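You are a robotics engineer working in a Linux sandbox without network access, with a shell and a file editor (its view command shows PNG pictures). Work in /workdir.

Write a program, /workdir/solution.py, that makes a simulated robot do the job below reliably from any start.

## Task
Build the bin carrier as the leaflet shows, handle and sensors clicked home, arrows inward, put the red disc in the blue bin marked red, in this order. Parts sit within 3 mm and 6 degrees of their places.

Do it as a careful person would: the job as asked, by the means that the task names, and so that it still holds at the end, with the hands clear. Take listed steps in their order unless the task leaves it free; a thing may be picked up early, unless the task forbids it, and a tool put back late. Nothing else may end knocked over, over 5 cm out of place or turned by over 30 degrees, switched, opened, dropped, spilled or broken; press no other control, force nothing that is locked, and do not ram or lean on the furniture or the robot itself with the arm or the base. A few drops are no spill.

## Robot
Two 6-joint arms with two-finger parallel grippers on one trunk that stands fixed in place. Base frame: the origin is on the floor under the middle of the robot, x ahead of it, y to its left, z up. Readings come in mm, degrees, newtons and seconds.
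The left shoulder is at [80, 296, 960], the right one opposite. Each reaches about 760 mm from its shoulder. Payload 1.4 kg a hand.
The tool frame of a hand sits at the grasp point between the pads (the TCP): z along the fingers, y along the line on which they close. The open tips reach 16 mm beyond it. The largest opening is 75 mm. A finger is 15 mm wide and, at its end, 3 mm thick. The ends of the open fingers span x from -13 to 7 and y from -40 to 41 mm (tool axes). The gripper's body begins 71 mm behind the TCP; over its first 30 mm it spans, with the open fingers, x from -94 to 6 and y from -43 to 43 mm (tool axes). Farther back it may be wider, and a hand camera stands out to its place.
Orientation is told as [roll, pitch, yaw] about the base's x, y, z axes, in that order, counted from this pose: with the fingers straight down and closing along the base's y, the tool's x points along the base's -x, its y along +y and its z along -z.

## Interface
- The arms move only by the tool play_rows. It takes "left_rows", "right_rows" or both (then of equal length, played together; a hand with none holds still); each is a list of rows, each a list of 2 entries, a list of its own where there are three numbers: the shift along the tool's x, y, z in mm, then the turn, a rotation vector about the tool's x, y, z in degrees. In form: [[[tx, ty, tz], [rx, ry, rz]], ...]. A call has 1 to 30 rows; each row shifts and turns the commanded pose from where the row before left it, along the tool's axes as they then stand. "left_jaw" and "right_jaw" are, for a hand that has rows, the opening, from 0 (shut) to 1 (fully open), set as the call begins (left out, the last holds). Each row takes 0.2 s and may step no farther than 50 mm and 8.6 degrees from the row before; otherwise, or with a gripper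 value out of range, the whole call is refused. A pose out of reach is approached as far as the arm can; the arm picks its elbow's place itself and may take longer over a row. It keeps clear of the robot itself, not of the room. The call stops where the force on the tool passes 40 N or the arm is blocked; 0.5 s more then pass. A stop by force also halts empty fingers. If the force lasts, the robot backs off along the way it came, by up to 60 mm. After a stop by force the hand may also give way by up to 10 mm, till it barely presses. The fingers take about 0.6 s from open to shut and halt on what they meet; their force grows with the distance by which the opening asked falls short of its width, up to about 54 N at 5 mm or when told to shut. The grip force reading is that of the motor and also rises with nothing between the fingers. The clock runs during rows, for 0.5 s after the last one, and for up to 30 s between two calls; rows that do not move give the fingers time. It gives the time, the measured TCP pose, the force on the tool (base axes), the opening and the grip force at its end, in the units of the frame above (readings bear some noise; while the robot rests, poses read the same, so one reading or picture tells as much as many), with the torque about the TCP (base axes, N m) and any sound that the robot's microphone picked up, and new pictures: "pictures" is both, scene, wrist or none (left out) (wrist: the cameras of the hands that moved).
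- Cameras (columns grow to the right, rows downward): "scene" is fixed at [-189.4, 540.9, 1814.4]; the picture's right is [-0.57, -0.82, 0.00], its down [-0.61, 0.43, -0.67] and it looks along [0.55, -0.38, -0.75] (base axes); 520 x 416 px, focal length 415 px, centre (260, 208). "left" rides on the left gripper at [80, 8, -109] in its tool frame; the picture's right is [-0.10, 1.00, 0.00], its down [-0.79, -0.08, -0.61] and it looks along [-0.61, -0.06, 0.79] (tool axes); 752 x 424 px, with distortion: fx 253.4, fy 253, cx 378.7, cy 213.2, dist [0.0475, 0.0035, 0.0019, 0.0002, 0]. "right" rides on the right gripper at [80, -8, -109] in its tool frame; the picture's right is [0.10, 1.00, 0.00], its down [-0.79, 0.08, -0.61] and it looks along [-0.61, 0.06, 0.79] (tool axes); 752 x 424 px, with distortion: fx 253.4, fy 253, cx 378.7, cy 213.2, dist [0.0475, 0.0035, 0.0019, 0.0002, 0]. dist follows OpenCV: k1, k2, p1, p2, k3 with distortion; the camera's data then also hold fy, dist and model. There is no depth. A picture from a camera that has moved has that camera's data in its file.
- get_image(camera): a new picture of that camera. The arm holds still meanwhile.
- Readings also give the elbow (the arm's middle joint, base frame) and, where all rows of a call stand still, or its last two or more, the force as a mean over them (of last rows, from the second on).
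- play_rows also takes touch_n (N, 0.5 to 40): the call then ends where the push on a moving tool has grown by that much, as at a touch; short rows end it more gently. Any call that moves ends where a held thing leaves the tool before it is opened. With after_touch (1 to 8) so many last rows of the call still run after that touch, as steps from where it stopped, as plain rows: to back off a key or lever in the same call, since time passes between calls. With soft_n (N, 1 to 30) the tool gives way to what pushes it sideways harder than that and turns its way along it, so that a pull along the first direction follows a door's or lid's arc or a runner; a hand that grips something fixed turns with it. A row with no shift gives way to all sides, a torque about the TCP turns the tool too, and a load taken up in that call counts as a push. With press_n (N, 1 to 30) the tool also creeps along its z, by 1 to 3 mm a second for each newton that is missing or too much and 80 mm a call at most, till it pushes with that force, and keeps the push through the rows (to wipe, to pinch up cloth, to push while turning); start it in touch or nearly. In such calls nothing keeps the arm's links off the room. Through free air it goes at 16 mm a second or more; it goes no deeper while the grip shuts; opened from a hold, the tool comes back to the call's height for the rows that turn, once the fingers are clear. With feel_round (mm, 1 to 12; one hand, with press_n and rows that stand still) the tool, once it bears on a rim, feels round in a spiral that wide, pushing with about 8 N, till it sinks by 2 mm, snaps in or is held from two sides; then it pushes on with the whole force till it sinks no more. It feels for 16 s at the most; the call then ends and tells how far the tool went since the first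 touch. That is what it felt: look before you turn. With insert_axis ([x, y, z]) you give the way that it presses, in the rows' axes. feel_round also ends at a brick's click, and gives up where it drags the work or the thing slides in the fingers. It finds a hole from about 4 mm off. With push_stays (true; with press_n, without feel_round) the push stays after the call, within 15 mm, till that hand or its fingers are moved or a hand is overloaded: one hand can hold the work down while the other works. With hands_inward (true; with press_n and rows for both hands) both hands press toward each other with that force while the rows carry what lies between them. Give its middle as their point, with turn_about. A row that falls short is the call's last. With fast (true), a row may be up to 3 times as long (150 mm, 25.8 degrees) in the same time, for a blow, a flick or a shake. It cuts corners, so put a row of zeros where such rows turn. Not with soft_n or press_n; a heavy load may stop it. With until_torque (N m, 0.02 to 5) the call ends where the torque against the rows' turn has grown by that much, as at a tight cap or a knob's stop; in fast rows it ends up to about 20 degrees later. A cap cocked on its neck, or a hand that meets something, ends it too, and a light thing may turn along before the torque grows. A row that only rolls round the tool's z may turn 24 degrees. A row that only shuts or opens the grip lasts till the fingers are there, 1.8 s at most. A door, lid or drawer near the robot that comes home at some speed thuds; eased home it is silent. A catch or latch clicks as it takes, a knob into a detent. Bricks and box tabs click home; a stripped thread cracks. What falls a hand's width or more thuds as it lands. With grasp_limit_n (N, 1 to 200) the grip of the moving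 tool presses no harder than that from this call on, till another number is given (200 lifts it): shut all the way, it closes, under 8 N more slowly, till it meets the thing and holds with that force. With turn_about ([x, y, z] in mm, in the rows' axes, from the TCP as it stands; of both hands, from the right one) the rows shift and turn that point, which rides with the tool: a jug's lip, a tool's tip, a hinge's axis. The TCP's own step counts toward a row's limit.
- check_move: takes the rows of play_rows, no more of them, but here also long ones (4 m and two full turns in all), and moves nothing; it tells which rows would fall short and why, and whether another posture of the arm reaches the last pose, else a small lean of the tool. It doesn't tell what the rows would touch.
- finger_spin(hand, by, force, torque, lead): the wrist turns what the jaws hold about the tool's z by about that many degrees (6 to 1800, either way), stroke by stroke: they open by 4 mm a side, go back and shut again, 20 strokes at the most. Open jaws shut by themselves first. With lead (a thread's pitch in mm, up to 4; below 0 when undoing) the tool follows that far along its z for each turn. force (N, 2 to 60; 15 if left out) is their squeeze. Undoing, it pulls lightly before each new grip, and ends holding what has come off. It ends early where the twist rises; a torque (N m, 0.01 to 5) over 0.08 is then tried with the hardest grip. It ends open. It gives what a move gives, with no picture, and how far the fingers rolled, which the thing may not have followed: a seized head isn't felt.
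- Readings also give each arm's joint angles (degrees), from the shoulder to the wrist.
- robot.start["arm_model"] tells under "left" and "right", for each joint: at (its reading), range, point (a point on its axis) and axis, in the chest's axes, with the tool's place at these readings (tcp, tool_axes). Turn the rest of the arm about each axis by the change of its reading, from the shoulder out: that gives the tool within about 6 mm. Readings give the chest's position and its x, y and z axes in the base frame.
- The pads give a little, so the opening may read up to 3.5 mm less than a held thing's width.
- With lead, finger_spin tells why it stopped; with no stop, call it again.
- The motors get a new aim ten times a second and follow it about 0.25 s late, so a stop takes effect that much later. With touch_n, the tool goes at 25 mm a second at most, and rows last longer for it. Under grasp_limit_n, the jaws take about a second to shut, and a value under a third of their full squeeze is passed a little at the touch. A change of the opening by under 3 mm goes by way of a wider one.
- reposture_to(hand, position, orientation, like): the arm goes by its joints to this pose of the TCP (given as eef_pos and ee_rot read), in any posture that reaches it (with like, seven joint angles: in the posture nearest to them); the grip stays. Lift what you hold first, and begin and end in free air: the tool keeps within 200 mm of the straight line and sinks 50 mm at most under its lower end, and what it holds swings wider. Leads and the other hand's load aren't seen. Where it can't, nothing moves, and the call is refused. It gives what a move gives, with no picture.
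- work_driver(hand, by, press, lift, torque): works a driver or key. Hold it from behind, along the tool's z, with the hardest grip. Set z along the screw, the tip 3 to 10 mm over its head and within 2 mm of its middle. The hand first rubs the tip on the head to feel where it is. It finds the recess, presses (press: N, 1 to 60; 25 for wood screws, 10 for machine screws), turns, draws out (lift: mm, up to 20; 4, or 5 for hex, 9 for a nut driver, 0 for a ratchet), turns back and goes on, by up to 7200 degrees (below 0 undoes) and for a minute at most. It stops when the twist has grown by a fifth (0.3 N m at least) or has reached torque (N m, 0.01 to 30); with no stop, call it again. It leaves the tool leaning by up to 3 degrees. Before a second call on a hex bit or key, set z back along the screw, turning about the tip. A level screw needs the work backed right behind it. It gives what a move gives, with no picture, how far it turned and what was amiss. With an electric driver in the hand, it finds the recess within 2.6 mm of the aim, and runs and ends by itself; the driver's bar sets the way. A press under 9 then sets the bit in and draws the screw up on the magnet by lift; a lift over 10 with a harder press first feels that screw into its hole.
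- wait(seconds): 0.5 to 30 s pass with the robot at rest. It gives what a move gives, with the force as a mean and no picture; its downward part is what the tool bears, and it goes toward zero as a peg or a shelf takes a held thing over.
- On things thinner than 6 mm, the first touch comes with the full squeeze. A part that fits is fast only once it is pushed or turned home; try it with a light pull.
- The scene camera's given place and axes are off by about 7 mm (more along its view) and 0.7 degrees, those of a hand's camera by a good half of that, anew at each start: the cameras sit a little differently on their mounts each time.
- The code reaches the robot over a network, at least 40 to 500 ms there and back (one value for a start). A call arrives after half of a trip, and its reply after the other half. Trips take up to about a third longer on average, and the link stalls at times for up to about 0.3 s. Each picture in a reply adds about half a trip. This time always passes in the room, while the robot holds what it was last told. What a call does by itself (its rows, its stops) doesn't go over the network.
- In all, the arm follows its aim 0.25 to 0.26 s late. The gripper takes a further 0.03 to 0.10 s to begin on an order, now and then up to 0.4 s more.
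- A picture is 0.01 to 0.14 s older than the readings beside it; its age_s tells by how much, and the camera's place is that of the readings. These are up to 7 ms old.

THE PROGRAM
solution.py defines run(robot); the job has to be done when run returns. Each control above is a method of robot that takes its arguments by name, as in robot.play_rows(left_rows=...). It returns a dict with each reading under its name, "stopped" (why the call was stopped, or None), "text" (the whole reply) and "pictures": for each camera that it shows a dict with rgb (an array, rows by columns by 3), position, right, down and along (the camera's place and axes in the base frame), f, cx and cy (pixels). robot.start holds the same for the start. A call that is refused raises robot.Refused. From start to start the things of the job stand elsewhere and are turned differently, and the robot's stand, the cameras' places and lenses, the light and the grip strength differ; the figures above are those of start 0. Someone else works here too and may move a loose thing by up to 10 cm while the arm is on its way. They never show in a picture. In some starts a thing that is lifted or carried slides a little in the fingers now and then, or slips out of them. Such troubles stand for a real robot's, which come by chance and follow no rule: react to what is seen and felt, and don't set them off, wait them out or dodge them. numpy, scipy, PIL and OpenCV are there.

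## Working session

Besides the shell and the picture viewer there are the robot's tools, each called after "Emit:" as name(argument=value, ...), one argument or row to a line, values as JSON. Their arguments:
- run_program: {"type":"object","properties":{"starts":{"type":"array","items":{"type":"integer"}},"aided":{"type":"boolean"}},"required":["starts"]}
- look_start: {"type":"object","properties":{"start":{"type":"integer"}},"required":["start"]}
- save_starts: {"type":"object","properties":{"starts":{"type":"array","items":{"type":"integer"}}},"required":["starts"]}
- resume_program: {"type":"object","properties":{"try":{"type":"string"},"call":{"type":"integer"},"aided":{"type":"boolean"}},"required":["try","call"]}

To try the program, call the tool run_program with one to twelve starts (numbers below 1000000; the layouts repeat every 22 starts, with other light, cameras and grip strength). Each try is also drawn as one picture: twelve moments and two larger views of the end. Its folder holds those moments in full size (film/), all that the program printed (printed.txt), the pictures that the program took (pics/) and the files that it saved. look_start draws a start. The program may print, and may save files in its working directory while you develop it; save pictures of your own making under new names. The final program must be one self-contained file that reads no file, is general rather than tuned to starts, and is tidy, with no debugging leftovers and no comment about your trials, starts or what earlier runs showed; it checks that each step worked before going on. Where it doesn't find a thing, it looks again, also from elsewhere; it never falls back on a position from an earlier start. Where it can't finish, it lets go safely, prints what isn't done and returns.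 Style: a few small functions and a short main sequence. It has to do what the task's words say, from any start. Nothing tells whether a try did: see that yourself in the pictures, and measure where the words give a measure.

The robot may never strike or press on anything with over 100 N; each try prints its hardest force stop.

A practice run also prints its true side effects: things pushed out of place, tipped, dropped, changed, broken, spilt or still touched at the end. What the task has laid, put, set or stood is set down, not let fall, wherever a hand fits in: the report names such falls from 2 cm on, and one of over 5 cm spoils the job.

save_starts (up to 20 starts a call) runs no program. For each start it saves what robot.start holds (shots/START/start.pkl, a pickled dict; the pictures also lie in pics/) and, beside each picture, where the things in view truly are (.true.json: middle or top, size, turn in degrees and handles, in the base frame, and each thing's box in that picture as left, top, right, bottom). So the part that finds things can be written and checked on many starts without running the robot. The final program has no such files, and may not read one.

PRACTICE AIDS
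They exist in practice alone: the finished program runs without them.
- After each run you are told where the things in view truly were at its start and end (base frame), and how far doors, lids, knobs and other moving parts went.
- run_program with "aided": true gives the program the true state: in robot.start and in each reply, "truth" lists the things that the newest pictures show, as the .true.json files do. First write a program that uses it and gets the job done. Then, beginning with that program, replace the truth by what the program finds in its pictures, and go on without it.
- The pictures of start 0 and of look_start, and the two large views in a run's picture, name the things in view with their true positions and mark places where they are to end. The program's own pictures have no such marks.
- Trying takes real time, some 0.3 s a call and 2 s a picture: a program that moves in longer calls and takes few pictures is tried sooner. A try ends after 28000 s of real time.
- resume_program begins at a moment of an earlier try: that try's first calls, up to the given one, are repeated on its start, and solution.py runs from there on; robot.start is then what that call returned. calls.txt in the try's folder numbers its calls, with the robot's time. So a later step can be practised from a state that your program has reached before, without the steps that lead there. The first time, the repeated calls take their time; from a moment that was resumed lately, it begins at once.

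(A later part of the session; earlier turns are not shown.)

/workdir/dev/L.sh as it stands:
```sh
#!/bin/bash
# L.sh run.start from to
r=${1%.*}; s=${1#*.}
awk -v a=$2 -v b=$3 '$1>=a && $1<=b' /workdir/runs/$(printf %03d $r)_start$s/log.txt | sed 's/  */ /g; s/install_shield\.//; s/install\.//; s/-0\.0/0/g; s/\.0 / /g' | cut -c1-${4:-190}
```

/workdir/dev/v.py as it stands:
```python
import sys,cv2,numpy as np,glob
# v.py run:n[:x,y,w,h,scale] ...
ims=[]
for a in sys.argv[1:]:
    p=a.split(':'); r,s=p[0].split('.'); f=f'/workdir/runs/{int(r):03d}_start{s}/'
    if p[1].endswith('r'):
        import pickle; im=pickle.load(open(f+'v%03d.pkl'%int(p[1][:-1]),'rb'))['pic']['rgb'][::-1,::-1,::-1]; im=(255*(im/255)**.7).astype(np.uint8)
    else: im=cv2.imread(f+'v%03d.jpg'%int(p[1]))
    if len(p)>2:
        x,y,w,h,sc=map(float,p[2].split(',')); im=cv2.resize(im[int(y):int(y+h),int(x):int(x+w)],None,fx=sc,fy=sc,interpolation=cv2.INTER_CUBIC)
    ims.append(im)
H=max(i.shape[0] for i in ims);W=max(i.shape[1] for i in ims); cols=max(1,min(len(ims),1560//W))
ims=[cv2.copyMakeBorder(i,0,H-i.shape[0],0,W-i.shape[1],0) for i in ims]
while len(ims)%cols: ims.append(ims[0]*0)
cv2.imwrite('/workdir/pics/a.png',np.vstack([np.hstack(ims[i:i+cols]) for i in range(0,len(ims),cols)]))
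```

Emit:
run_program(
  starts=[1,13,6,2],
  aided=true,
)

```text
start 1: the program ran to its end; ended at 843 s after 522 calls; force stops 4, the hardest at 40 N; side effects: none; picture: runs/013_start1/film.png
truly, at the start (base frame, mm): carrier plate middle [531.0, -15.0, 876.0], turned -86.0 degrees; bin guide middle [411.0, -286.0, 866.0], turned -95.0 degrees; bin guide middle [407.0, -338.0, 866.0], turned -95.0 degrees; bin guide middle [403.0, -390.0, 866.0], turned -95.0 degrees; bin guide middle [399.0, -442.0, 866.0], turned -95.0 degrees; splash shield middle [569.0, 417.0, 906.0], turned -92.0 degrees; carrier bin middle [456.0, 558.0, 895.0], turned -92.0 degrees; carrier bin middle [451.0, 421.0, 895.0], turned -92.0 degrees; carrier bin middle [447.0, 284.0, 895.0], turned -92.0 degrees; bin sensor middle [348.0, -495.0, 865.0], turned -95.0 degrees; bin sensor middle [394.0, -499.0, 865.0], turned -95.0 degrees; bin sensor middle [440.0, -502.0, 865.0], turned -95.0 degrees; pull handle middle [385.0, -618.0, 876.0], turned -5.0 degrees; red disc middle [389.0, -563.0, 890.0], turned 85.0 degrees; blue bin marked red top [464.0, 558.0, 859.0], turned -92.0 degrees; guide parts tray middle [398.0, -451.0, 869.0], turned -95.0 degrees
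truly, at the end (base frame, mm): carrier plate middle [459.0, -16.0, 876.0], turned -89.0 degrees; bin guide middle [465.0, 170.0, 872.0], turned -89.0 degrees; bin guide middle [467.0, 46.0, 872.0], turned -89.0 degrees; bin guide middle [470.0, -77.0, 872.0], turned -89.0 degrees; bin guide middle [473.0, -201.0, 872.0], turned -89.0 degrees; splash shield middle [547.0, -14.0, 912.0], turned 91.0 degrees; carrier bin middle [469.0, 107.0, 901.0], turned -89.0 degrees; carrier bin middle [465.0, -15.0, 901.0], turned -89.0 degrees; carrier bin middle [474.0, -138.0, 901.0], turned -88.0 degrees; bin sensor middle [389.0, 107.0, 871.0], turned -88.0 degrees; bin sensor middle [392.0, -17.0, 871.0], turned -89.0 degrees; bin sensor middle [394.0, -141.0, 871.0], turned -89.0 degrees; pull handle middle [368.0, -18.0, 882.0], turned 91.0 degrees; guide parts tray middle [398.0, -451.0, 869.0], turned -95.0 degrees; bin kit tray middle [488.0, 419.0, 866.0], turned -92.0 degrees; carrier leaflet middle [612.0, -486.0, 983.0], turned -91.0 degrees
Trying again: the guide is not where it was

start 13: the program crashed; ended at 763 s after 461 calls; force stops 0; side effects: bc bin green is still touched; picture: runs/013_start13/film.png
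truly, at the start (base frame, mm): carrier plate middle [451.0, -17.0, 876.0], turned -86.0 degrees; bin guide middle [416.0, -281.0, 866.0], turned -91.0 degrees; bin guide middle [415.0, -333.0, 866.0], turned -91.0 degrees; bin guide middle [414.0, -385.0, 866.0], turned -91.0 degrees; bin guide middle [413.0, -437.0, 866.0], turned -91.0 degrees; splash shield middle [567.0, 441.0, 906.0], turned -82.0 degrees; carrier bin middle [432.0, 561.0, 895.0], turned -82.0 degrees; carrier bin middle [451.0, 425.0, 895.0], turned -82.0 degrees; carrier bin middle [470.0, 290.0, 895.0], turned -82.0 degrees; bin sensor middle [366.0, -493.0, 865.0], turned -91.0 degrees; bin sensor middle [412.0, -494.0, 865.0], turned -91.0 degrees; bin sensor middle [458.0, -495.0, 865.0], turned -91.0 degrees; pull handle middle [409.0, -614.0, 876.0], turned -1.0 degrees; red disc middle [410.0, -558.0, 890.0], turned 89.0 degrees; blue bin marked red top [440.0, 562.0, 859.0], turned -82.0 degrees; guide parts tray middle [413.0, -446.0, 869.0], turned -91.0 degrees
truly, at the end (base frame, mm): carrier plate middle [400.0, -17.0, 876.0], turned -90.0 degrees; bin guide middle [411.0, 169.0, 872.0], turned -90.0 degrees; bin guide middle [410.0, 45.0, 872.0], turned -90.0 degrees; bin guide middle [409.0, -79.0, 872.0], turned -90.0 degrees; bin guide middle [409.0, -203.0, 872.0], turned -91.0 degrees; splash shield middle [488.0, -18.0, 912.0], turned 90.0 degrees; carrier bin middle [414.0, 563.0, 895.0], turned -84.0 degrees; carrier bin middle [429.0, 427.0, 895.0], turned -84.0 degrees; carrier bin middle [436.0, -142.0, 935.0], turned -90.0 degrees; bin sensor middle [333.0, 108.0, 871.0], turned -90.0 degrees; bin sensor middle [332.0, -16.0, 871.0], turned -90.0 degrees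; bin sensor middle [332.0, -140.0, 871.0], turned -90.0 degrees; pull handle middle [309.0, -16.0, 882.0], turned 90.0 degrees; red disc middle [410.0, -558.0, 890.0], turned 89.0 degrees; guide parts tray middle [413.0, -446.0, 869.0], turned -91.0 degrees; carrier leaflet middle [611.0, -497.0, 983.0], turned -91.0 degrees
truly, parts that move: second cupboard door turns from 0 (shut) to 110 (open) degrees: 0 at the start, 0 to 0 on the way, 0 at the end; top machine drawer slides from 0 (shut) to 360 (open) mm: 0 at the start, 0 to 0 on the way, 0 at the end
Trying again: the green bin does not go in
Traceback (most recent call last):
  File "solution.py", line 1088, in run
    (install_shield if kind is SHIELD else install)(bench, kind, seat)
    ~~~~~~~~~~~~~~~~~~~~~~~~~~~~~~~~~~~~~~~~~~~~~~~^^^^^^^^^^^^^^^^^^^
  File "solution.py", line 991, in install
    carry(bench, move, final and kind.entry)
    ~~~~~^^^^^^^^^^^^^^^^^^^^^^^^^^^^^^^^^^^
  File "solution.py", line 978, in carry
    put(bench, arm, place, bench.look)
    ~~~^^^^^^^^^^^^^^^^^^^^^^^^^^^^^^^
  File "solution.py", line 959, in put
    raise Trouble(f"the {part.name} does not go in")
<run_path>.Trouble: the green bin does not go in

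start 6: the program ran to its end; ended at 795 s after 503 calls; force stops 0; side effects: none; picture: runs/013_start6/film.png
truly, at the start (base frame, mm): carrier plate middle [457.0, -19.0, 876.0], turned -86.0 degrees; bin guide middle [392.0, -278.0, 866.0], turned -90.0 degrees; bin guide middle [391.0, -330.0, 866.0], turned -90.0 degrees; bin guide middle [391.0, -382.0, 866.0], turned -90.0 degrees; bin guide middle [391.0, -434.0, 866.0], turned -90.0 degrees; splash shield middle [585.0, 416.0, 906.0], turned -89.0 degrees; carrier bin middle [464.0, 550.0, 895.0], turned -89.0 degrees; carrier bin middle [467.0, 413.0, 895.0], turned -89.0 degrees; carrier bin middle [470.0, 276.0, 895.0], turned -89.0 degrees; bin sensor middle [345.0, -491.0, 865.0], turned -90.0 degrees; bin sensor middle [391.0, -491.0, 865.0], turned -90.0 degrees; bin sensor middle [437.0, -491.0, 865.0], turned -90.0 degrees; pull handle middle [391.0, -611.0, 876.0], turned 0.0 degrees; red disc middle [391.0, -555.0, 890.0], turned 90.0 degrees; blue bin marked red top [471.0, 550.0, 859.0], turned -89.0 degrees; guide parts tray middle [391.0, -443.0, 869.0], turned -90.0 degrees
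truly, at the end (base frame, mm): carrier plate middle [424.0, -10.0, 876.0], turned -83.0 degrees; bin guide middle [411.0, 176.0, 872.0], turned -83.0 degrees; bin guide middle [426.0, 53.0, 872.0], turned -83.0 degrees; bin guide middle [441.0, -70.0, 872.0], turned -83.0 degrees; bin guide middle [456.0, -193.0, 872.0], turned -83.0 degrees; splash shield middle [519.0, 1.0, 912.0], turned 97.0 degrees; carrier bin middle [420.0, 114.0, 901.0], turned -83.0 degrees; carrier bin middle [433.0, -8.0, 901.0], turned -84.0 degrees; carrier bin middle [445.0, -131.0, 901.0], turned -83.0 degrees; bin sensor middle [372.0, -141.0, 871.0], turned -83.0 degrees; bin sensor middle [343.0, 105.0, 871.0], turned -82.0 degrees; bin sensor middle [357.0, -18.0, 871.0], turned -83.0 degrees; pull handle middle [334.0, -21.0, 882.0], turned 97.0 degrees; guide parts tray middle [391.0, -443.0, 869.0], turned -90.0 degrees; bin kit tray middle [479.0, 415.0, 866.0], turned -90.0 degrees; carrier leaflet middle [584.0, -504.0, 983.0], turned -90.0 degrees
truly, parts that move: second cupboard door turns from 0 (shut) to 110 (open) degrees: 0 at the start, 0 to 0 on the way, 0 at the end; top machine drawer slides from 0 (shut) to 360 (open) mm: 0 at the start, 0 to 0 on the way, 0 at the end
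Trying again: the red bin is not where it was

start 2: the program crashed; ended at 618 s after 354 calls; force stops 0; side effects: none; picture: runs/013_start2/film.png
truly, at the start (base frame, mm): carrier plate middle [538.0, -13.0, 876.0], turned -94.0 degrees; bin guide middle [415.0, -278.0, 866.0], turned -93.0 degrees; bin guide middle [413.0, -329.0, 866.0], turned -93.0 degrees; bin guide middle [410.0, -381.0, 866.0], turned -93.0 degrees; bin guide middle [408.0, -433.0, 866.0], turned -93.0 degrees; splash shield middle [557.0, 440.0, 906.0], turned -84.0 degrees; carrier bin middle [426.0, 564.0, 895.0], turned -84.0 degrees; carrier bin middle [440.0, 427.0, 895.0], turned -84.0 degrees; carrier bin middle [454.0, 291.0, 895.0], turned -84.0 degrees; bin sensor middle [359.0, -488.0, 865.0], turned -93.0 degrees; bin sensor middle [405.0, -490.0, 865.0], turned -93.0 degrees; bin sensor middle [451.0, -493.0, 865.0], turned -93.0 degrees; pull handle middle [399.0, -610.0, 876.0], turned -3.0 degrees; red disc middle [402.0, -554.0, 890.0], turned 87.0 degrees; blue bin marked red top [434.0, 564.0, 859.0], turned -84.0 degrees; guide parts tray middle [407.0, -442.0, 869.0], turned -93.0 degrees
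truly, at the end (base frame, mm): carrier plate middle [394.0, -14.0, 876.0], turned -90.0 degrees; bin guide middle [403.0, 172.0, 872.0], turned -90.0 degrees; bin guide middle [403.0, 48.0, 872.0], turned -90.0 degrees; bin guide middle [404.0, -76.0, 872.0], turned -90.0 degrees; splash shield middle [481.0, -15.0, 912.0], turned 90.0 degrees; carrier bin middle [410.0, 566.0, 895.0], turned -85.0 degrees; carrier bin middle [421.0, 429.0, 895.0], turned -85.0 degrees; carrier bin middle [432.0, 292.0, 895.0], turned -85.0 degrees; bin sensor middle [326.0, 110.0, 871.0], turned -90.0 degrees; bin sensor middle [327.0, -14.0, 871.0], turned -90.0 degrees; bin sensor middle [423.0, -560.0, 865.0], turned -94.0 degrees; pull handle middle [399.0, -610.0, 876.0], turned -3.0 degrees; red disc middle [402.0, -554.0, 890.0], turned 87.0 degrees; blue bin marked red top [418.0, 566.0, 859.0], turned -85.0 degrees; guide parts tray middle [407.0, -442.0, 869.0], turned -93.0 degrees; carrier leaflet middle [610.0, -460.0, 983.0], turned -90.0 degrees
truly, parts that move: top machine drawer slides from 0 (shut) to 360 (open) mm: 0 at the start, 0 to 0 on the way, 0 at the end; second cupboard door turns from 0 (shut) to 110 (open) degrees: 0 at the start, 0 to 0 on the way, 0 at the end
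Trying again: the sensor is not where it was
Trying again: the sensor is not where it was
Trying again: the sensor is not where it was
Trying again: the sensor is not where it was
Trying again: the sensor is not where it was
Trying again: the sensor is not where it was
Trying again: the sensor is not where it was
Trying again: the sensor is not where it was
Traceback (most recent call last):
  File "solution.py", line 1088, in run
    (install_shield if kind is SHIELD else install)(bench, kind, seat)
    ~~~~~~~~~~~~~~~~~~~~~~~~~~~~~~~~~~~~~~~~~~~~~~~^^^^^^^^^^^^^^^^^^^
  File "solution.py", line 1004, in install
    raise Trouble(f"the {kind.name} could not be put in its place")
<run_path>.Trouble: the sensor could not be put in its place
```

```bash
cd /workdir; grep -h '##\|!!' runs/013_start1/log.txt | grep -v 'FOUND\|heard: snap' | cut -c1-150 | sed 's/\.0 / /g' | tail -22; n=$(grep 'PLAN.*disc' runs/013_start1/log.txt | cut -d' ' -f1); dev/L.sh 13.1 $n $((n+32)) 170
```

```text
191 ## SHIELD
237 ## WATCH <0 -63.8 66.4 0 15 -90.0> off [5.1 7.9 42.4 1.1 1.6 0.0]
250 ## MOUNT shield <88 -0.9 -0.1 0 -0 179.9> 0.89 plate <394.6 -18 862.1 -0.1 0 0.9>
250 ## PLAN t=373 cpu=31 3 right sensor [<-5 0 21 0 -20 0.0> 30] <337.9 -496.2 856.1 -0 0 -5.0> <-66.4 124 0 0 0 -0.0>
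294 ## MOUNT sensor <-66.2 124.2 -0.2 -0 -0 0.7> 0.99 plate <395.1 -20.2 862.2 -0.1 0 1.0>
294 ## PLAN t=463 cpu=34 3 right sensor [<-5 0 21 0 -10 0.0> 30] <384.2 -499.8 855.9 -0 -0 -4.3> <-66.4 0 0 -0 0 0.0>
316 ## MOUNT sensor <-66.6 0 -0.1 0 -0 0.1> 0.99 plate <395.2 -20.2 862.2 -0.1 0 1.2>
316 ## PLAN t=503 cpu=37 3 right sensor [<-5 0 21 0 -10 0.0> 30] <430.7 -504 855.9 -0 -0 -4.8> <-66.4 -124 -0 -0 0 0.0>
350 ## MOUNT sensor <-66.5 -124 -0.3 0 -0 -0.0> 0.99 plate <395.2 -19.3 862.3 -0.2 0 0.9>
350 ## PLAN t=560 cpu=39 3 right handle [<-0 -8 39 0 -20 90.0> 16] <373.7 -619.5 856.5 0 0 -95.6> <-90.4 0 -0 0 0 0.0>
375 ## MOUNT handle <-90.7 -0.2 -0.6 -0 0 0.2> 0.90 plate <395 -18.3 862.7 -0.1 0 1.0>
375 ## PLAN t=604 cpu=41 3 left green bin [<-10 47.5 70 0 -30 0.0> 10] <439.6 277.5 856.4 0 0 -2.2> <10.6 -124 0 -0 0 0.0>
405 ## MOUNT green bin <10.6 -124.5 0.6 -0 -0 0.2> 0.88 plate <396.1 -17.9 862.4 -0.1 0 0.8>
405 ## PLAN t=654 cpu=43 3 left white bin [<-10 47.5 70 0 -20 0.0> 10] <442.6 418.5 856.3 -0 0 -1.3> <10.6 0 0 0 0 -0.0>
435 ## MOUNT white bin <9.9 -0.5 0.5 0 -0 0.2> 0.82 plate <397.1 -16.9 862.2 -0.1 0 -0.1>
435 ## PLAN t=701 cpu=45 3 left red bin [<-10 47.5 70 0 -20 0.0> 10] <445.6 554.2 855.9 -0 0 -0.6> <10.6 124 -0 -0 0 -0.0>
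461 ## MOUNT red bin <11.2 123.6 0.2 0 -0 -0.0> 0.87 plate <397.2 -16.8 862.1 -0.1 0 0.0>
461 ## PLAN t=743 cpu=47 3 right disc [<-3.6 0 16 0 -10 0.0> 39] <379.6 -563.9 888.1 0 0 9.5> <8.6 128.5 14 0 -17 90.0>
511 !! stopped in row 2 (left hand): the force on the tool passed its limit at 40 N (the readings are from after the stop); the commanded pose is now 
513 !! stopped in row 3 (right hand): the force on the tool passed its limit at 40 N (the readings are from after the stop); the commanded pose is now
514 !! stopped in row 6 (left hand): the force on the tool passed its limit at 40 N (the readings are from after the stop); the commanded pose is now 
516 !! stopped in row 2 (right hand): the force on the tool passed its limit at 40 N (the readings are from after the stop); the commanded pose is now
461 look l local [-1.8 0 -0.9 -0.1 0 -0.4] pl:0.75/352 R:0.87/224
461 ## MOUNT red bin <11.2 123.6 0.2 0 0 0> 0.87 plate <397.2 -16.8 862.1 -0.1 0 0.0>
461 ## PLAN t=743 cpu=47 3 right disc [<-3.6 0 16 0 -10 0.0> 39] <379.6 -563.9 888.1 0 0 9.5> <8.6 128.5 14 0 -17 90.0>
462 carry.park.travel l <272 329.6 1002.3 0.3 -10.4 0.2> w 21.2 F [1.7 -1.2 0.1]
463 pinch.approach.jaw r <270.5 -331.6 1001.1 0.2 -9.8 0.1> w 55 F [-0.3 -0.1 0.9]
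464 pinch.approach.travel r <376.2 -566.8 958.8 -0.3 -10.1 9.5> w 55 F [-1.1 1.7 0.0]
465 look r local [1 3.8 0.3 0.5 -0.7 -0.1] pl:0.66/204 di:0.98/68
466 approach.settle.move r <377.3 -566.3 949.4 0 -10.3 9.4> w 55 F [1.6 -0.4 1.8]
467 approach.settle.move r <375.4 -565.5 944.1 0.3 -9.8 9.6> w 55 F [5.1 -4.1 2.1]
468 approach.settle.move r <377.5 -566.5 908.2 0 -10.2 9.8> w 55 F [1.3 -1.2 0.6]
469 approach.settle.move r <374.9 -564.3 903.6 0.3 -9.5 9.7> w 55 F [0.7 -1.9 -0.5]
470 carry.pinch.jaw r <373.9 -564.6 903.3 0.3 -9.6 9.5> w 38.9 F [-0.1 0.4 0.7]
471 look r local [0.2 4.4 0 0.5 -0.9 -0.3] pl:0.77/141 di:0.87/62
472 carry.move r <372.1 -565.7 928.1 0.5 -9.6 9.3> w 38.9 F [1.4 -2.3 -0.1] off [-25.8 -674.4 37.4 -14.1 12.1 -80.4]
473 carry.travel r <402.9 97.4 941.2 0.6 -26.7 90.3> w 38.9 F [6.9 5.9 2.0] off [-1.6 -2.2 53 0 0.2 0]
474 lay.settle.move r <403 96.9 940 0.7 -26.6 90.3> w 38.9 F [2.9 2.7 1.6] off [-1.5 -2.7 51.8 -0.1 0.3 0.0]
475 lay.settle.move r <403.3 97.8 941.1 0.5 -26.8 90.4> w 38.9 F [-3.1 -2.8 -1.3] off [-1.2 -1.7 52.9 0.1 0.1 0.0]
476 lay.settle.move r <405.4 100.5 940.4 0.2 -27.1 90.6> w 38.9 F [-2.2 -2.2 -0.9] off [1 1.1 52.3 0.4 -0.2 0.1]
477 look r local [-1 -2.8 -3.6 -0.6 0 0.1] pl:0.68/150 di:0.97/50 off [-1 -8.3 49.5 0 -0.6 0.1] grip <-4.9 -0.2 13.6 1.8 -9.1 -0.3>
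478 lay.settle.move r <404.6 97.8 916.3 2 -25.7 90.3> w 38.9 F [-4.1 -4.9 -1.1] off [-0.7 -3.8 28.9 -0.2 0 0.3]
479 lay.settle.move r <406.8 100.2 914.9 1.8 -26.2 89.9> w 38.9 F [2.6 3.5 1.2] off [1.6 -1.3 27.6 0.3 -0.1 -0.2]
480 lay.settle.move r <405.9 101.2 911.5 1.9 -26 89.8> w 38.9 F [8.8 6.7 2.3] off [0.7 -0.4 24.2 0.1 0 -0.3]
481 look r local [-1 -2.8 -3.6 -0.6 0 0.1] pl:0.53/106 off [0.7 -0.4 24.2 0.1 0 -0.3] grip <-4.9 -0.2 13.6 1.8 -9.1 -0.3>
482 lay.settle.move r <404.1 98.6 885.4 2.7 -25.2 89.8> w 38.9 F [4.5 5.3 0.9] off [-1.2 -3.1 -2 -0.7 0.7 0.0]
483 lay.settle.move r <405.6 100 886.8 2 -25.8 89.9> w 38.9 F [0.4 0.8 -0.7] off [0.3 -1.7 -0.6 -0.1 0 -0.1]
484 lay.settle.move r <406.7 102.2 891 1.5 -26.2 90.2> w 38.9 F [-2.9 -2.7 -3.2] off [1.5 0.6 3.7 0.3 -0.4 0]
485 lay.settle.move r <406.5 103.1 889.7 1.6 -26.3 90.3> w 38.9 F [1.4 0.7 0.4] off [1.3 1.6 2.4 0.4 -0.4 0.1]
486 lay.settle.move r <404.3 100.3 885 2.1 -25.7 90.0> w 38.9 F [1.8 2.2 0.6] off [-1 -1.3 -2.4 -0.2 0.1 0.0]
487 carry.release.move r <404.6 97.7 885 2.4 -25.5 89.7> w 38.9 F [7.8 8.2 1.1]
488 carry.release.jaw r <403.2 97.9 884.3 2.5 -25.4 89.8> w 50.8 F [3 2.3 0.1]
489 carry.release.move r <403.9 96.1 938.4 2.2 -25.6 89.8> w 50.8 F [5.6 5.7 2.4]
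490 look r local [-1.9 -3.2 -5.1 -0.5 0.2 0] pl:0.66/145
491 park.travel r <271 -331.1 1004.8 0.1 -9.9 0.3> w 50.8 F [0.7 -0.6 0.9]
492 return_plate.approach.jaw r <271.4 -331.6 1004.7 0.1 -9.9 0.3> w 0 F [0.8 0.6 1.1]
493 return_plate.approach.travel r <276.2 -205.7 906.1 0 -34.3 0.2> w 0 F [1.3 0.1 0.6]
```

```bash
cd /workdir && dev/L.sh 13.1 494 522 120 | sed 's/return_plate\.//' | grep -v '!!'; python3 dev/v.py 13.1:477 13.1:481 13.1:490 13.1:494
```

```text
494 look r local [-0.4 -0.2 -0.4 -0.2 -0.1 0.1] pl:0.72/581
495 approach.settle.move r <274.9 -205.3 897.2 0.3 -34.9 0.1> w 0 F [0 0.3 0.1]
496 approach.settle.move r <276.8 -205.7 893.1 -0.3 -34.9 0.3> w 0 F [-0.7 0.1 2.3]
497 approach.settle.move r <275.9 -206.1 874.3 -0.3 -35 0.3> w 0 F [-0.6 0.2 0.8]
498 approach.settle.move r <276.7 -204.8 871.8 0 -34.8 0.2> w 0 F [0.5 1.6 2.6]
499 approach.jaw l <270.7 329.1 1002.1 0 -10.1 0> w 0 F [0.6 0.1 0.3]
500 approach.travel l <276.7 166.9 901.4 -0.3 -34.6 0.5> w 0 F [0.2 -0.2 0.5]
501 look l local [-0.4 0.9 -2 -0.2 0 -0.3] pl:0.72/642
502 approach.settle.move l <276 166 892.4 -0.2 -35 0.3> w 0 F [0.4 0.9 1.3]
503 approach.settle.move l <275.5 166 871.2 -0.2 -35 0.3> w 0 F [0.2 0 1.9]
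504 slide_plate.play_both r <291.6 -204.8 876.9 0.8 -34.4 0.6> w 0 F [-12.1 -0.4 10.2]
504 slide_plate.play_both l <289.2 165.6 873.5 -0.1 -34.4 -0.2> w 0 F [-13.5 0 6.9]
505 slide_plate.play_both r <292.9 -205.1 876.7 1 -32 1.5> w 0 F [-19 -0.5 14.4]
505 slide_plate.play_both l <290.2 165.7 873.5 0.5 -32.2 -1.2> w 0 F [-17.3 2.4 13.3]
506 slide_plate.play_both r <293.3 -205 877 0.9 -31.5 1.5> w 0 F [-14.7 -0.3 14.9]
506 slide_plate.play_both l <290.5 166.1 873.8 0.3 -31.8 -1.3> w 0 F [-16.6 0.8 11.5]
507 slide_plate.play_both r <293.8 -205.2 877 1 -31.4 1.5> w 0 F [-19.5 -1.9 14.2]
507 slide_plate.play_both l <291.3 165.9 874.1 0.2 -31.6 -1.4> w 0 F [-20.3 1.7 12.5]
508 slide_plate.play_both r <294.2 -205.4 877.1 1.2 -31.3 1.5> w 0 F [-21.1 -3.2 13.9]
508 slide_plate.play_both l <291.5 166 874.3 0.2 -31.7 -1.4> w 0 F [-16.5 1.6 16.7]
509 slide_plate.play_both r <294.4 -205.3 877.4 1.2 -31.2 1.4> w 0 F [-20.3 -0.5 17.4]
509 slide_plate.play_both l <291.9 166.3 874.1 0.2 -31.7 -1.4> w 0 F [-19.5 1.6 14.1]
510 slide_plate.play_both r <299.3 -205.5 879.2 1.2 -32 1.1> w 0 F [-19.2 -1.5 11.3]
510 slide_plate.play_both l <295.7 166 875.6 0.3 -32.2 -1.1> w 0 F [-20.5 2.8 14.1]
511 slide_plate.play_both r <319.4 -203.4 885.2 1.5 -36.2 0.1> w 0 F [0.4 0.3 1.9]
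511 slide_plate.play_both l <288.9 167 874.5 0.5 -29.8 -1.9> w 0 F [0.6 -2 0.6]
512 slide_plate.play_both r <350.8 -203 893 -0.2 -40.8 3.7> w 0 F [-20.8 -3.3 11.6]
512 slide_plate.play_both l <351.3 156.9 905.8 -6.1 -46.2 10.5> w 0 F [-15.2 2.7 4.0]
513 slide_plate.play_both r <350.7 -204 890.3 -0.1 -38.6 3.5> w 0 F [-0.3 0.6 0.7]
513 slide_plate.play_both l <348.6 157.3 901.1 -4.3 -44 7.9> w 0 F [0.9 -1 0.5]
514 slide_plate.play_both r <359.4 -204.3 889 0.1 -36.9 2.7> w 0 F [-0.7 0.8 1.0]
514 slide_plate.play_both l <362.3 159.9 894.2 -1 -39.6 1.7> w 0 F [1.7 0.3 -1.2]
515 slide_plate.play_both r <384.3 -204.6 891.1 0.5 -39 1.2> w 0 F [-20.2 -2.2 7.2]
515 slide_plate.play_both l <378.5 161.3 887.9 -0.4 -37.2 0.3> w 0 F [-14.6 1.1 9.8]
516 slide_plate.play_both r <381.3 -204.4 889.2 0.5 -37.2 1.9> w 0 F [0.7 1.5 0.8]
516 slide_plate.play_both l <377 163.3 883.9 0.3 -35.1 -0.1> w 0 F [2.8 -2.2 0.7]
517 slide_plate.play_both r <397.4 -206.3 888.9 0 -37.3 2.3> w 0 F [-22.9 -2.2 11.3]
517 slide_plate.play_both l <392.1 160.6 885.9 -0.8 -37.8 1.6> w 0 F [-14.8 2.6 7.2]
518 slide_plate.play_both r <394.4 -206.8 888.2 -0.3 -37.2 2.5> w 0 F [0.2 1.1 3.0]
518 slide_plate.play_both l <390.1 160.2 886.7 -0.8 -37.8 1.5> w 0 F [-0.9 -0.9 0.9]
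519 move r <375.2 -206.1 904.4 0 -38.7 2.0> w 0 F [0.2 0.7 -1.3]
520 move l <373.1 160 904.9 -1.7 -39.7 2.5> w 0 F [-2.6 1 -1.5]
521 park.travel r <272.3 -330 996.5 0 -11.2 -0.6> w 0 F [0.5 0 -0.9]
522 park.travel l <269.4 329 997 -0.2 -11.4 0.6> w 0 F [-0.4 -1.4 0.0]
```

View /workdir/pics/a.png

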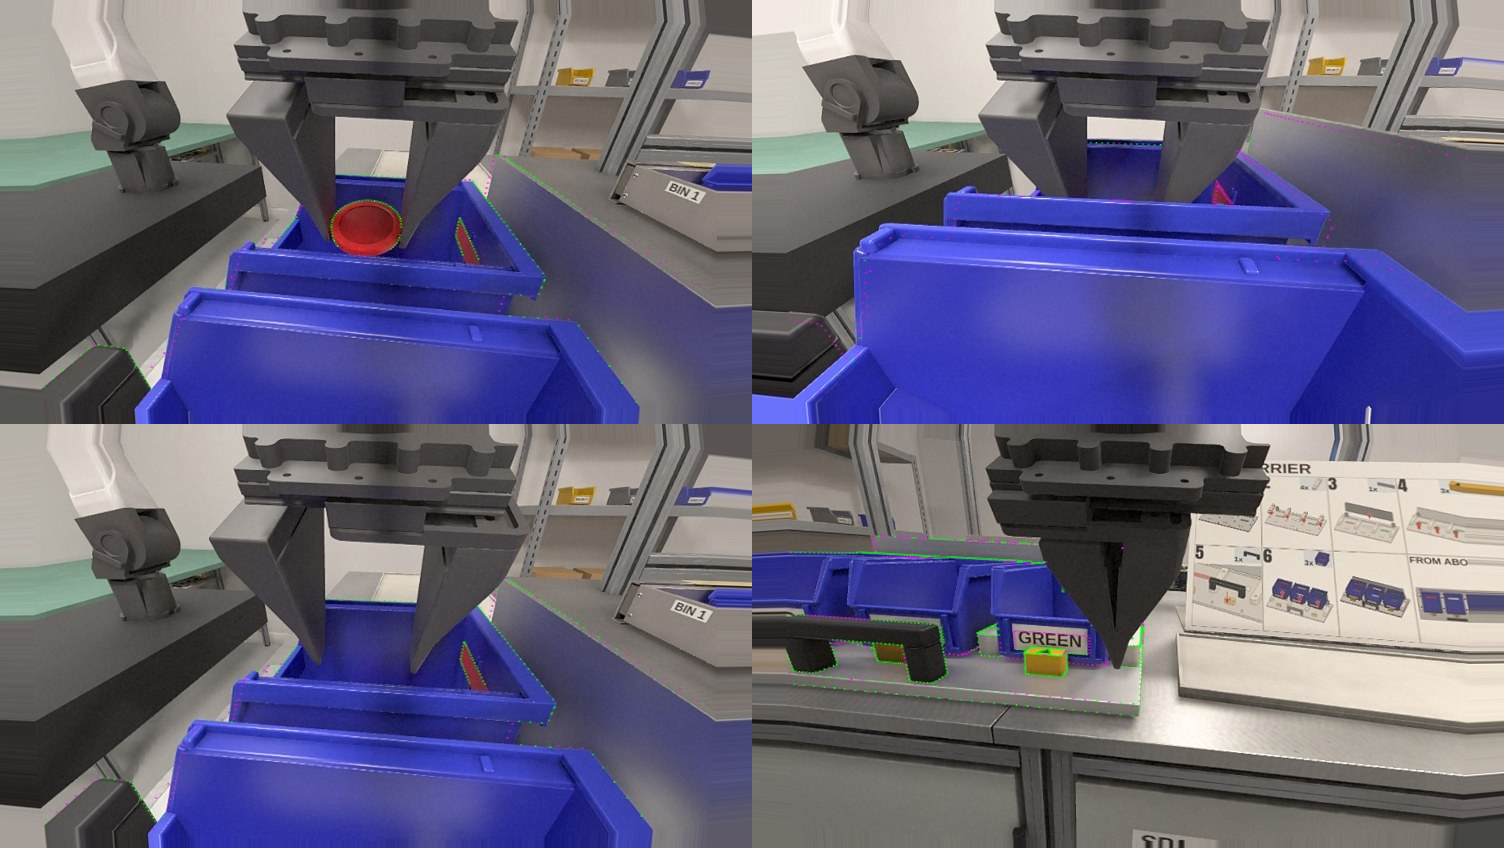

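```bash
cd /workdir && n=$(grep 'PLAN.*green' runs/013_start13/log.txt | cut -d' ' -f1); dev/L.sh 13.13 $n $((n+36)) 190 | sed 's/put\.//; s/engage\.//; s/carry\.//; s/approach\.//'; grep -h '##' runs/013_start2/log.txt | tail -8 | cut -c1-170;  tail -6 runs/013_start2/log.txt | cut -c1-200
```

```text
330 look r local [0 -3.5 -1.3 -0.5 -0.1 0.7] pl:0.90/683 ha:0.96/114 G:0.54/50
330 ## MOUNT handle <-90.6 -0.4 -0.5 0 0 -0.1> 0.96 plate <393.7 -15.6 862.3 -0.1 0 0.5>
330 ## PLAN t=523 cpu=37 3 left green bin [<-10 47.5 70 0 -30 0.0> 10] <433.7 291.6 856.5 0 0 6.9> <10.6 -124 0 0 0 0.0>
331 park.travel r <269.9 -328.4 999 0.1 -10.5 0.1> w 27 F [1 -0.6 0.7]
332 pinch.jaw l <270.6 330.1 1001.4 0 -9.7 0.1> w 25.8 F [-0.5 0.2 -0.6]
333 pinch.travel l <416 339.3 967.7 0.1 -29.7 6.6> w 25.8 F [-0.2 0 -0.1]
334 look l local [-7.8 -1 0.1 -0.7 0.1 0.8] pl:0.90/242 R:0.67/58 G:0.84/261 W:0.93/194
335 settle.move l <416.7 338.7 960.5 0 -30.1 7.2> w 25.8 F [0 1.1 2.1]
336 settle.move l <417 338.6 930.6 0 -30.2 7.2> w 25.8 F [-4.2 0.8 -0.6]
337 settle.move l <417.7 338.8 927.7 0 -30.1 7.3> w 25.8 F [-0.3 0 0.6]
338 pinch.jaw l <417 338.7 925.9 0.1 -29.7 7.5> w 9.1 F [-0.8 0.4 -0.1]
339 look l local [-7.6 -1.4 -0.1 -0.8 0.2 0.9] pl:0.79/123 R:0.58/34 G:0.77/230 W:0.78/218
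340 move l <418.6 338.7 949.4 0.1 -29.3 7.8> w 11 F [-1.5 -0.2 -1.9] off [28.7 433.5 17.5 0.2 0.3 6.8]
341 travel l <390.1 -97.3 1022.8 -6.1 -34.3 3.6> w 9.1 F [-6 3.1 8.0] off [0.1 -10.2 96.6 -4.9 -4.9 -0.7]
342 move l <378.7 -96.3 984.5 -1.8 -29.7 0.2> w 8.7 F [-2.7 -4.7 6.7] off [-17.7 -5.4 54 -1.5 -0.2 -1.7]
343 look l local [-2.6 -2.3 -2.4 0.4 0.4 0.4] pl:0.92/660 G:0.11/49 off [-13.6 -5.3 50.7 -0.3 0.1 -2.2] grip <-10.1 47.4 69.2 0 -29.6 0.3>
344 dab l <382.4 -98.2 973.8 -2.1 -30 0.1> w 8.7 F [-4.6 -1.5 8.0] off [-13.9 -7.9 43.6 -1.7 -0.5 -1.9]
345 dab l <383.8 -97.9 973.9 -1.7 -28.1 0.2> w 8.7 F [-5.1 -2.8 10.1] off [-14.5 -7.1 43.1 -1.4 1.4 -1.7]
346 dab l <384.3 -97.3 972.9 -0.8 -27.5 0.4> w 8.7 F [-4.4 -3.2 8.0] off [-14.3 -5.4 41.4 -0.6 2.1 -1.0]
347 dab l <385.6 -96.5 971.4 -0.5 -27.6 0.5> w 8.7 F [-7.6 -1.5 7.5] off [-12.7 -4.3 39.7 -0.3 2 -0.8]
348 dab l <386.6 -95.8 970.1 -0.9 -28.2 0.8> w 8.7 F [-3.5 -7 9.3] off [-10.9 -4 38.7 -0.7 1.4 -0.7]
349 dab l <387.7 -95.4 969.7 -0.5 -28.3 0.6> w 8.7 F [-7 -5.6 9.5] off [-9.7 -3.2 38.1 -0.3 1.3 -0.7]
350 dab l <389 -94.7 969.6 -0.1 -28.4 0.4> w 8.7 F [-9.8 -1.7 8.6] off [-8.3 -2.1 37.7 0 1.2 -0.7]
351 move l <388.9 -93.4 965.9 0.2 -28.2 0.6> w 9.1 F [-16.2 6.8 5.0] off [-8.3 -0.4 33.7 0.3 1.4 -0.3]
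352 move l <386.2 -95 967.4 -1.1 -28.5 0.9> w 9.1 F [-2 -1.1 2.3] off [-10.9 -3.4 36.2 -0.9 1.1 -0.7]
353 look l local [-2.4 -1.7 -2.8 0.5 0.3 0.5] pl:0.92/690 G:0.13/38 off [-10.6 -2.9 35.7 -0.8 1 -0.6] grip <-10.1 47.4 69.2 0 -29.6 0.3>
354 dab l <386.3 -94.9 965.1 -1.6 -29.1 1.0> w 9.1 F [-1.3 -2.7 7.6] off [-10.2 -4 34.4 -1.3 0.4 -0.7]
355 dab l <387.3 -95.6 966.2 -1 -28.6 0.7> w 9.1 F [-7.6 5 2.8] off [-9.8 -4.1 35 -0.8 0.9 -0.8]
356 dab l <388.3 -96 966.4 -0.8 -28.5 0.7> w 9.1 F [-10.7 7.4 0.3] off [-8.8 -4.3 35 -0.6 1 -0.7]
357 dab l <389 -96.5 966.7 -0.8 -28.6 0.6> w 8.7 F [-4.6 -5.1 7.7] off [-8.1 -4.8 35.3 -0.6 0.9 -0.8]
358 dab l <389.8 -96.1 966.6 -0.7 -28.7 0.4> w 8.7 F [-4.3 -3.8 6.6] off [-7.3 -4.3 35.2 -0.5 0.8 -0.9]
359 dab l <390.3 -96 966.2 -0.6 -28.6 0.3> w 8.7 F [-4.8 -4.6 7.4] off [-7 -4.1 34.7 -0.4 0.9 -1.0]
360 dab l <390.8 -96 965.7 -0.4 -28.7 0.4> w 8.7 F [-5.7 -5 6.8] off [-6.2 -3.9 34 -0.3 0.9 -0.7]
361 move l <391.1 -95 962.3 -0.3 -28.8 0.7> w 9.1 F [-4.8 -3.9 8.2] off [-5.5 -2.7 30.6 -0.2 0.8 -0.3]
362 move l <388.9 -96.3 963.2 -0.8 -28.9 0.7> w 9.1 F [-7.2 9.5 -5.1] off [-7.8 -4.6 31.8 -0.6 0.7 -0.6]
363 look l local [-1.6 -1.2 -2.7 0.4 0.4 0.3] pl:0.93/671 G:0.06/21 off [-7 -4.2 32.1 -0.7 0.7 -0.6] grip <-10.1 47.4 69.2 0 -29.6 0.3>
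364 dab l <389.3 -94.7 960.6 -2 -29.5 1.2> w 9.1 F [-0.1 -2.2 4.4] off [-6.6 -4.4 30.2 -1.6 0 -0.6]
365 dab l <390.4 -94.4 962.3 -1.2 -28.9 0.9> w 9.1 F [-1.6 -2.8 5.8] off [-6.2 -3.2 31.3 -0.9 0.6 -0.5]
366 dab l <391.1 -94 962.9 -0.8 -29.1 0.7> w 8.7 F [-0.9 -5.7 6.1] off [-5.2 -2.4 31.6 -0.6 0.4 -0.6]
312 ## PLAN t=548 cpu=40 1.7 right sensor [<-5.0 0.0 21.0 0.0 -10.0 0.0> 30] <427.1 -561.1 854.6 -0.3 -0.5 -4.1> <-66.4 -124.0 0.0 0.0 0.0 0.0>
315 ## PRINT Trying again: the sensor is not where it was
322 ## PLAN t=564 cpu=42 0.9 right sensor [<5.0 -0.0 21.0 0.0 -10.0 180.0> 30] <427.7 -560.9 853.9 0.4 0.7 176.0> <10.6 0.0 0.0 0.0 0.0 -90.0>
325 ## PRINT Trying again: the sensor is not where it was
334 ## PLAN t=586 cpu=44 1.7 right sensor [<-5.0 0.0 21.0 0.0 -10.0 0.0> 30] <426.0 -561.6 855.3 -1.4 3.7 -3.6> <-66.4 -124.0 0.0 -0.0 0.0 0.0>
337 ## PRINT Trying again: the sensor is not where it was
344 ## PLAN t=601 cpu=46 1.5 right sensor [<-5.0 0.0 21.0 0.0 -10.0 0.0> 30] <427.5 -560.4 854.6 0.1 -0.7 -4.3> <-66.4 -124.0 0.0 0.0 0.0 -0.0>
347 ## PRINT Trying again: the sensor is not where it was
349     install.release.jaw r <422.4 -560.9 903.7 0.9 -11.5 -4.8> w 58.6 F [-2.0 1.1 -0.6]
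350     install.release.move r <422.0 -560.7 936.7 0.9 -11.6 -4.8> w 58.6 F [-1.2 0.2 -1.2]
351     find_again.survey.travel r <426.1 -560.9 992.1 -0.9 -12.9 -0.3> w 58.6 F [-1.0 1.4 -0.6]
352   look r local [1.0 -0.1 0.9 0.9 -0.7 -0.4] pl:0.88/25 di:0.98/68 ha:0.94/81
353     find_again.survey.travel r <438.3 -640.5 993.6 -7.5 -19.1 1.6> w 58.6 F [-1.6 0.4 -0.5]
354   look r local [0.5 0.4 1.0 0.8 -1.1 0.1] di:0.98/68 ha:0.94/70
```

```bash
cd /workdir && python3 dev/v.py 13.13:339 13.13:343 13.2:347 13.2:354; dev/L.sh 13.2 262 275 200 | cut -c1-170
```

```text
262 carry.move r <399.6 -489 898.1 0.5 -9.5 -2.7> w 29.4 F [-0.7 0.7 -2.7] off [78.3 -470.1 15.1 0.3 0.6 -3.5]
263 carry.travel r <318.7 -17.6 905.8 0.3 -9.8 0.6> w 29.4 F [-1.6 -0.9 0.7] off [-2.5 1.5 22.8 0.1 0.2 -0.2]
264 carry.put.move r <318.5 -17.5 897.8 0.2 -9.8 0.6> w 29.4 F [0.9 1.6 0.5] off [-2.7 1.6 14.8 0 0.2 -0.2]
265 look r local [-2.2 -5.1 -2.3 -0.5 -0.2 1.3] pl:0.89/972 se:0.85/83 G:0.63/96 off [-5 -5 11.3 -1.4 0.9 0.5] grip <-6.5 0 21.2 0 -9.9 0.2>
266 put.engage.dab r <319.1 -20 888.1 -0.1 -9.7 1.8> w 29.4 F [1.9 1.8 6.1] off [-1.6 -0.4 5.1 0 0.1 0.3]
267 put.engage.dab r <320.4 -19.4 887.9 0.1 -9.9 1.4> w 29.4 F [1.2 2.1 6.0] off [-0.3 0.2 4.9 0.2 -0.1 -0.1]
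268 !! None ['heard: snap']
268 put.engage.move r <321 -19.1 879.8 -0.1 -9.8 1.4> w 29.4 F [-1.4 -1.7 13.7] off [0.3 0.4 -3.2 0 0 -0.1]
269 carry.release.move r <320.7 -18.1 881.6 0.2 -9.8 1.4> w 29.4 F [0.8 -0.8 0.1]
270 carry.release.jaw r <321 -18.4 881.3 0.2 -9.8 1.4> w 41.5 F [0.6 0.1 -0.1]
271 carry.release.move r <319.1 -19.8 908.8 -0.5 -9.1 1.5> w 41.5 F [-0.7 -0.6 -0.9]
272 look r local [-1.3 -5.7 -2.2 -0.5 -0.2 1.2] pl:0.90/985 se:0.99/99 G:0.63/117
272 ## MOUNT sensor <-66.2 0 -0.3 0 0 0.0> 0.99 plate <393.4 -17.9 862 -0.1 0 1.3>
272 ## PLAN t=476 cpu=31 3 right sensor [<-5 0 21 0 -10 0.0> 30] <454.5 -493.4 855.5 0 0 -2.5> <-66.4 -124 0 0 0 0>
273 pinch.approach.jaw r <319.8 -20 909.3 -0.6 -9.3 1.5> w 46.5 F [-0.2 0 -0.4]
274 pinch.approach.travel r <447.8 -493.4 908.4 -0.4 -9.6 -2.2> w 46.5 F [-3.3 1.6 -0.3]
275 look r local [-2.8 2.1 0.3 -0.4 -1 0.7] se:0.06/18 di:0.50/42 ha:0.97/76
275 ## PRINT Trying again: the sensor is not where it was
```

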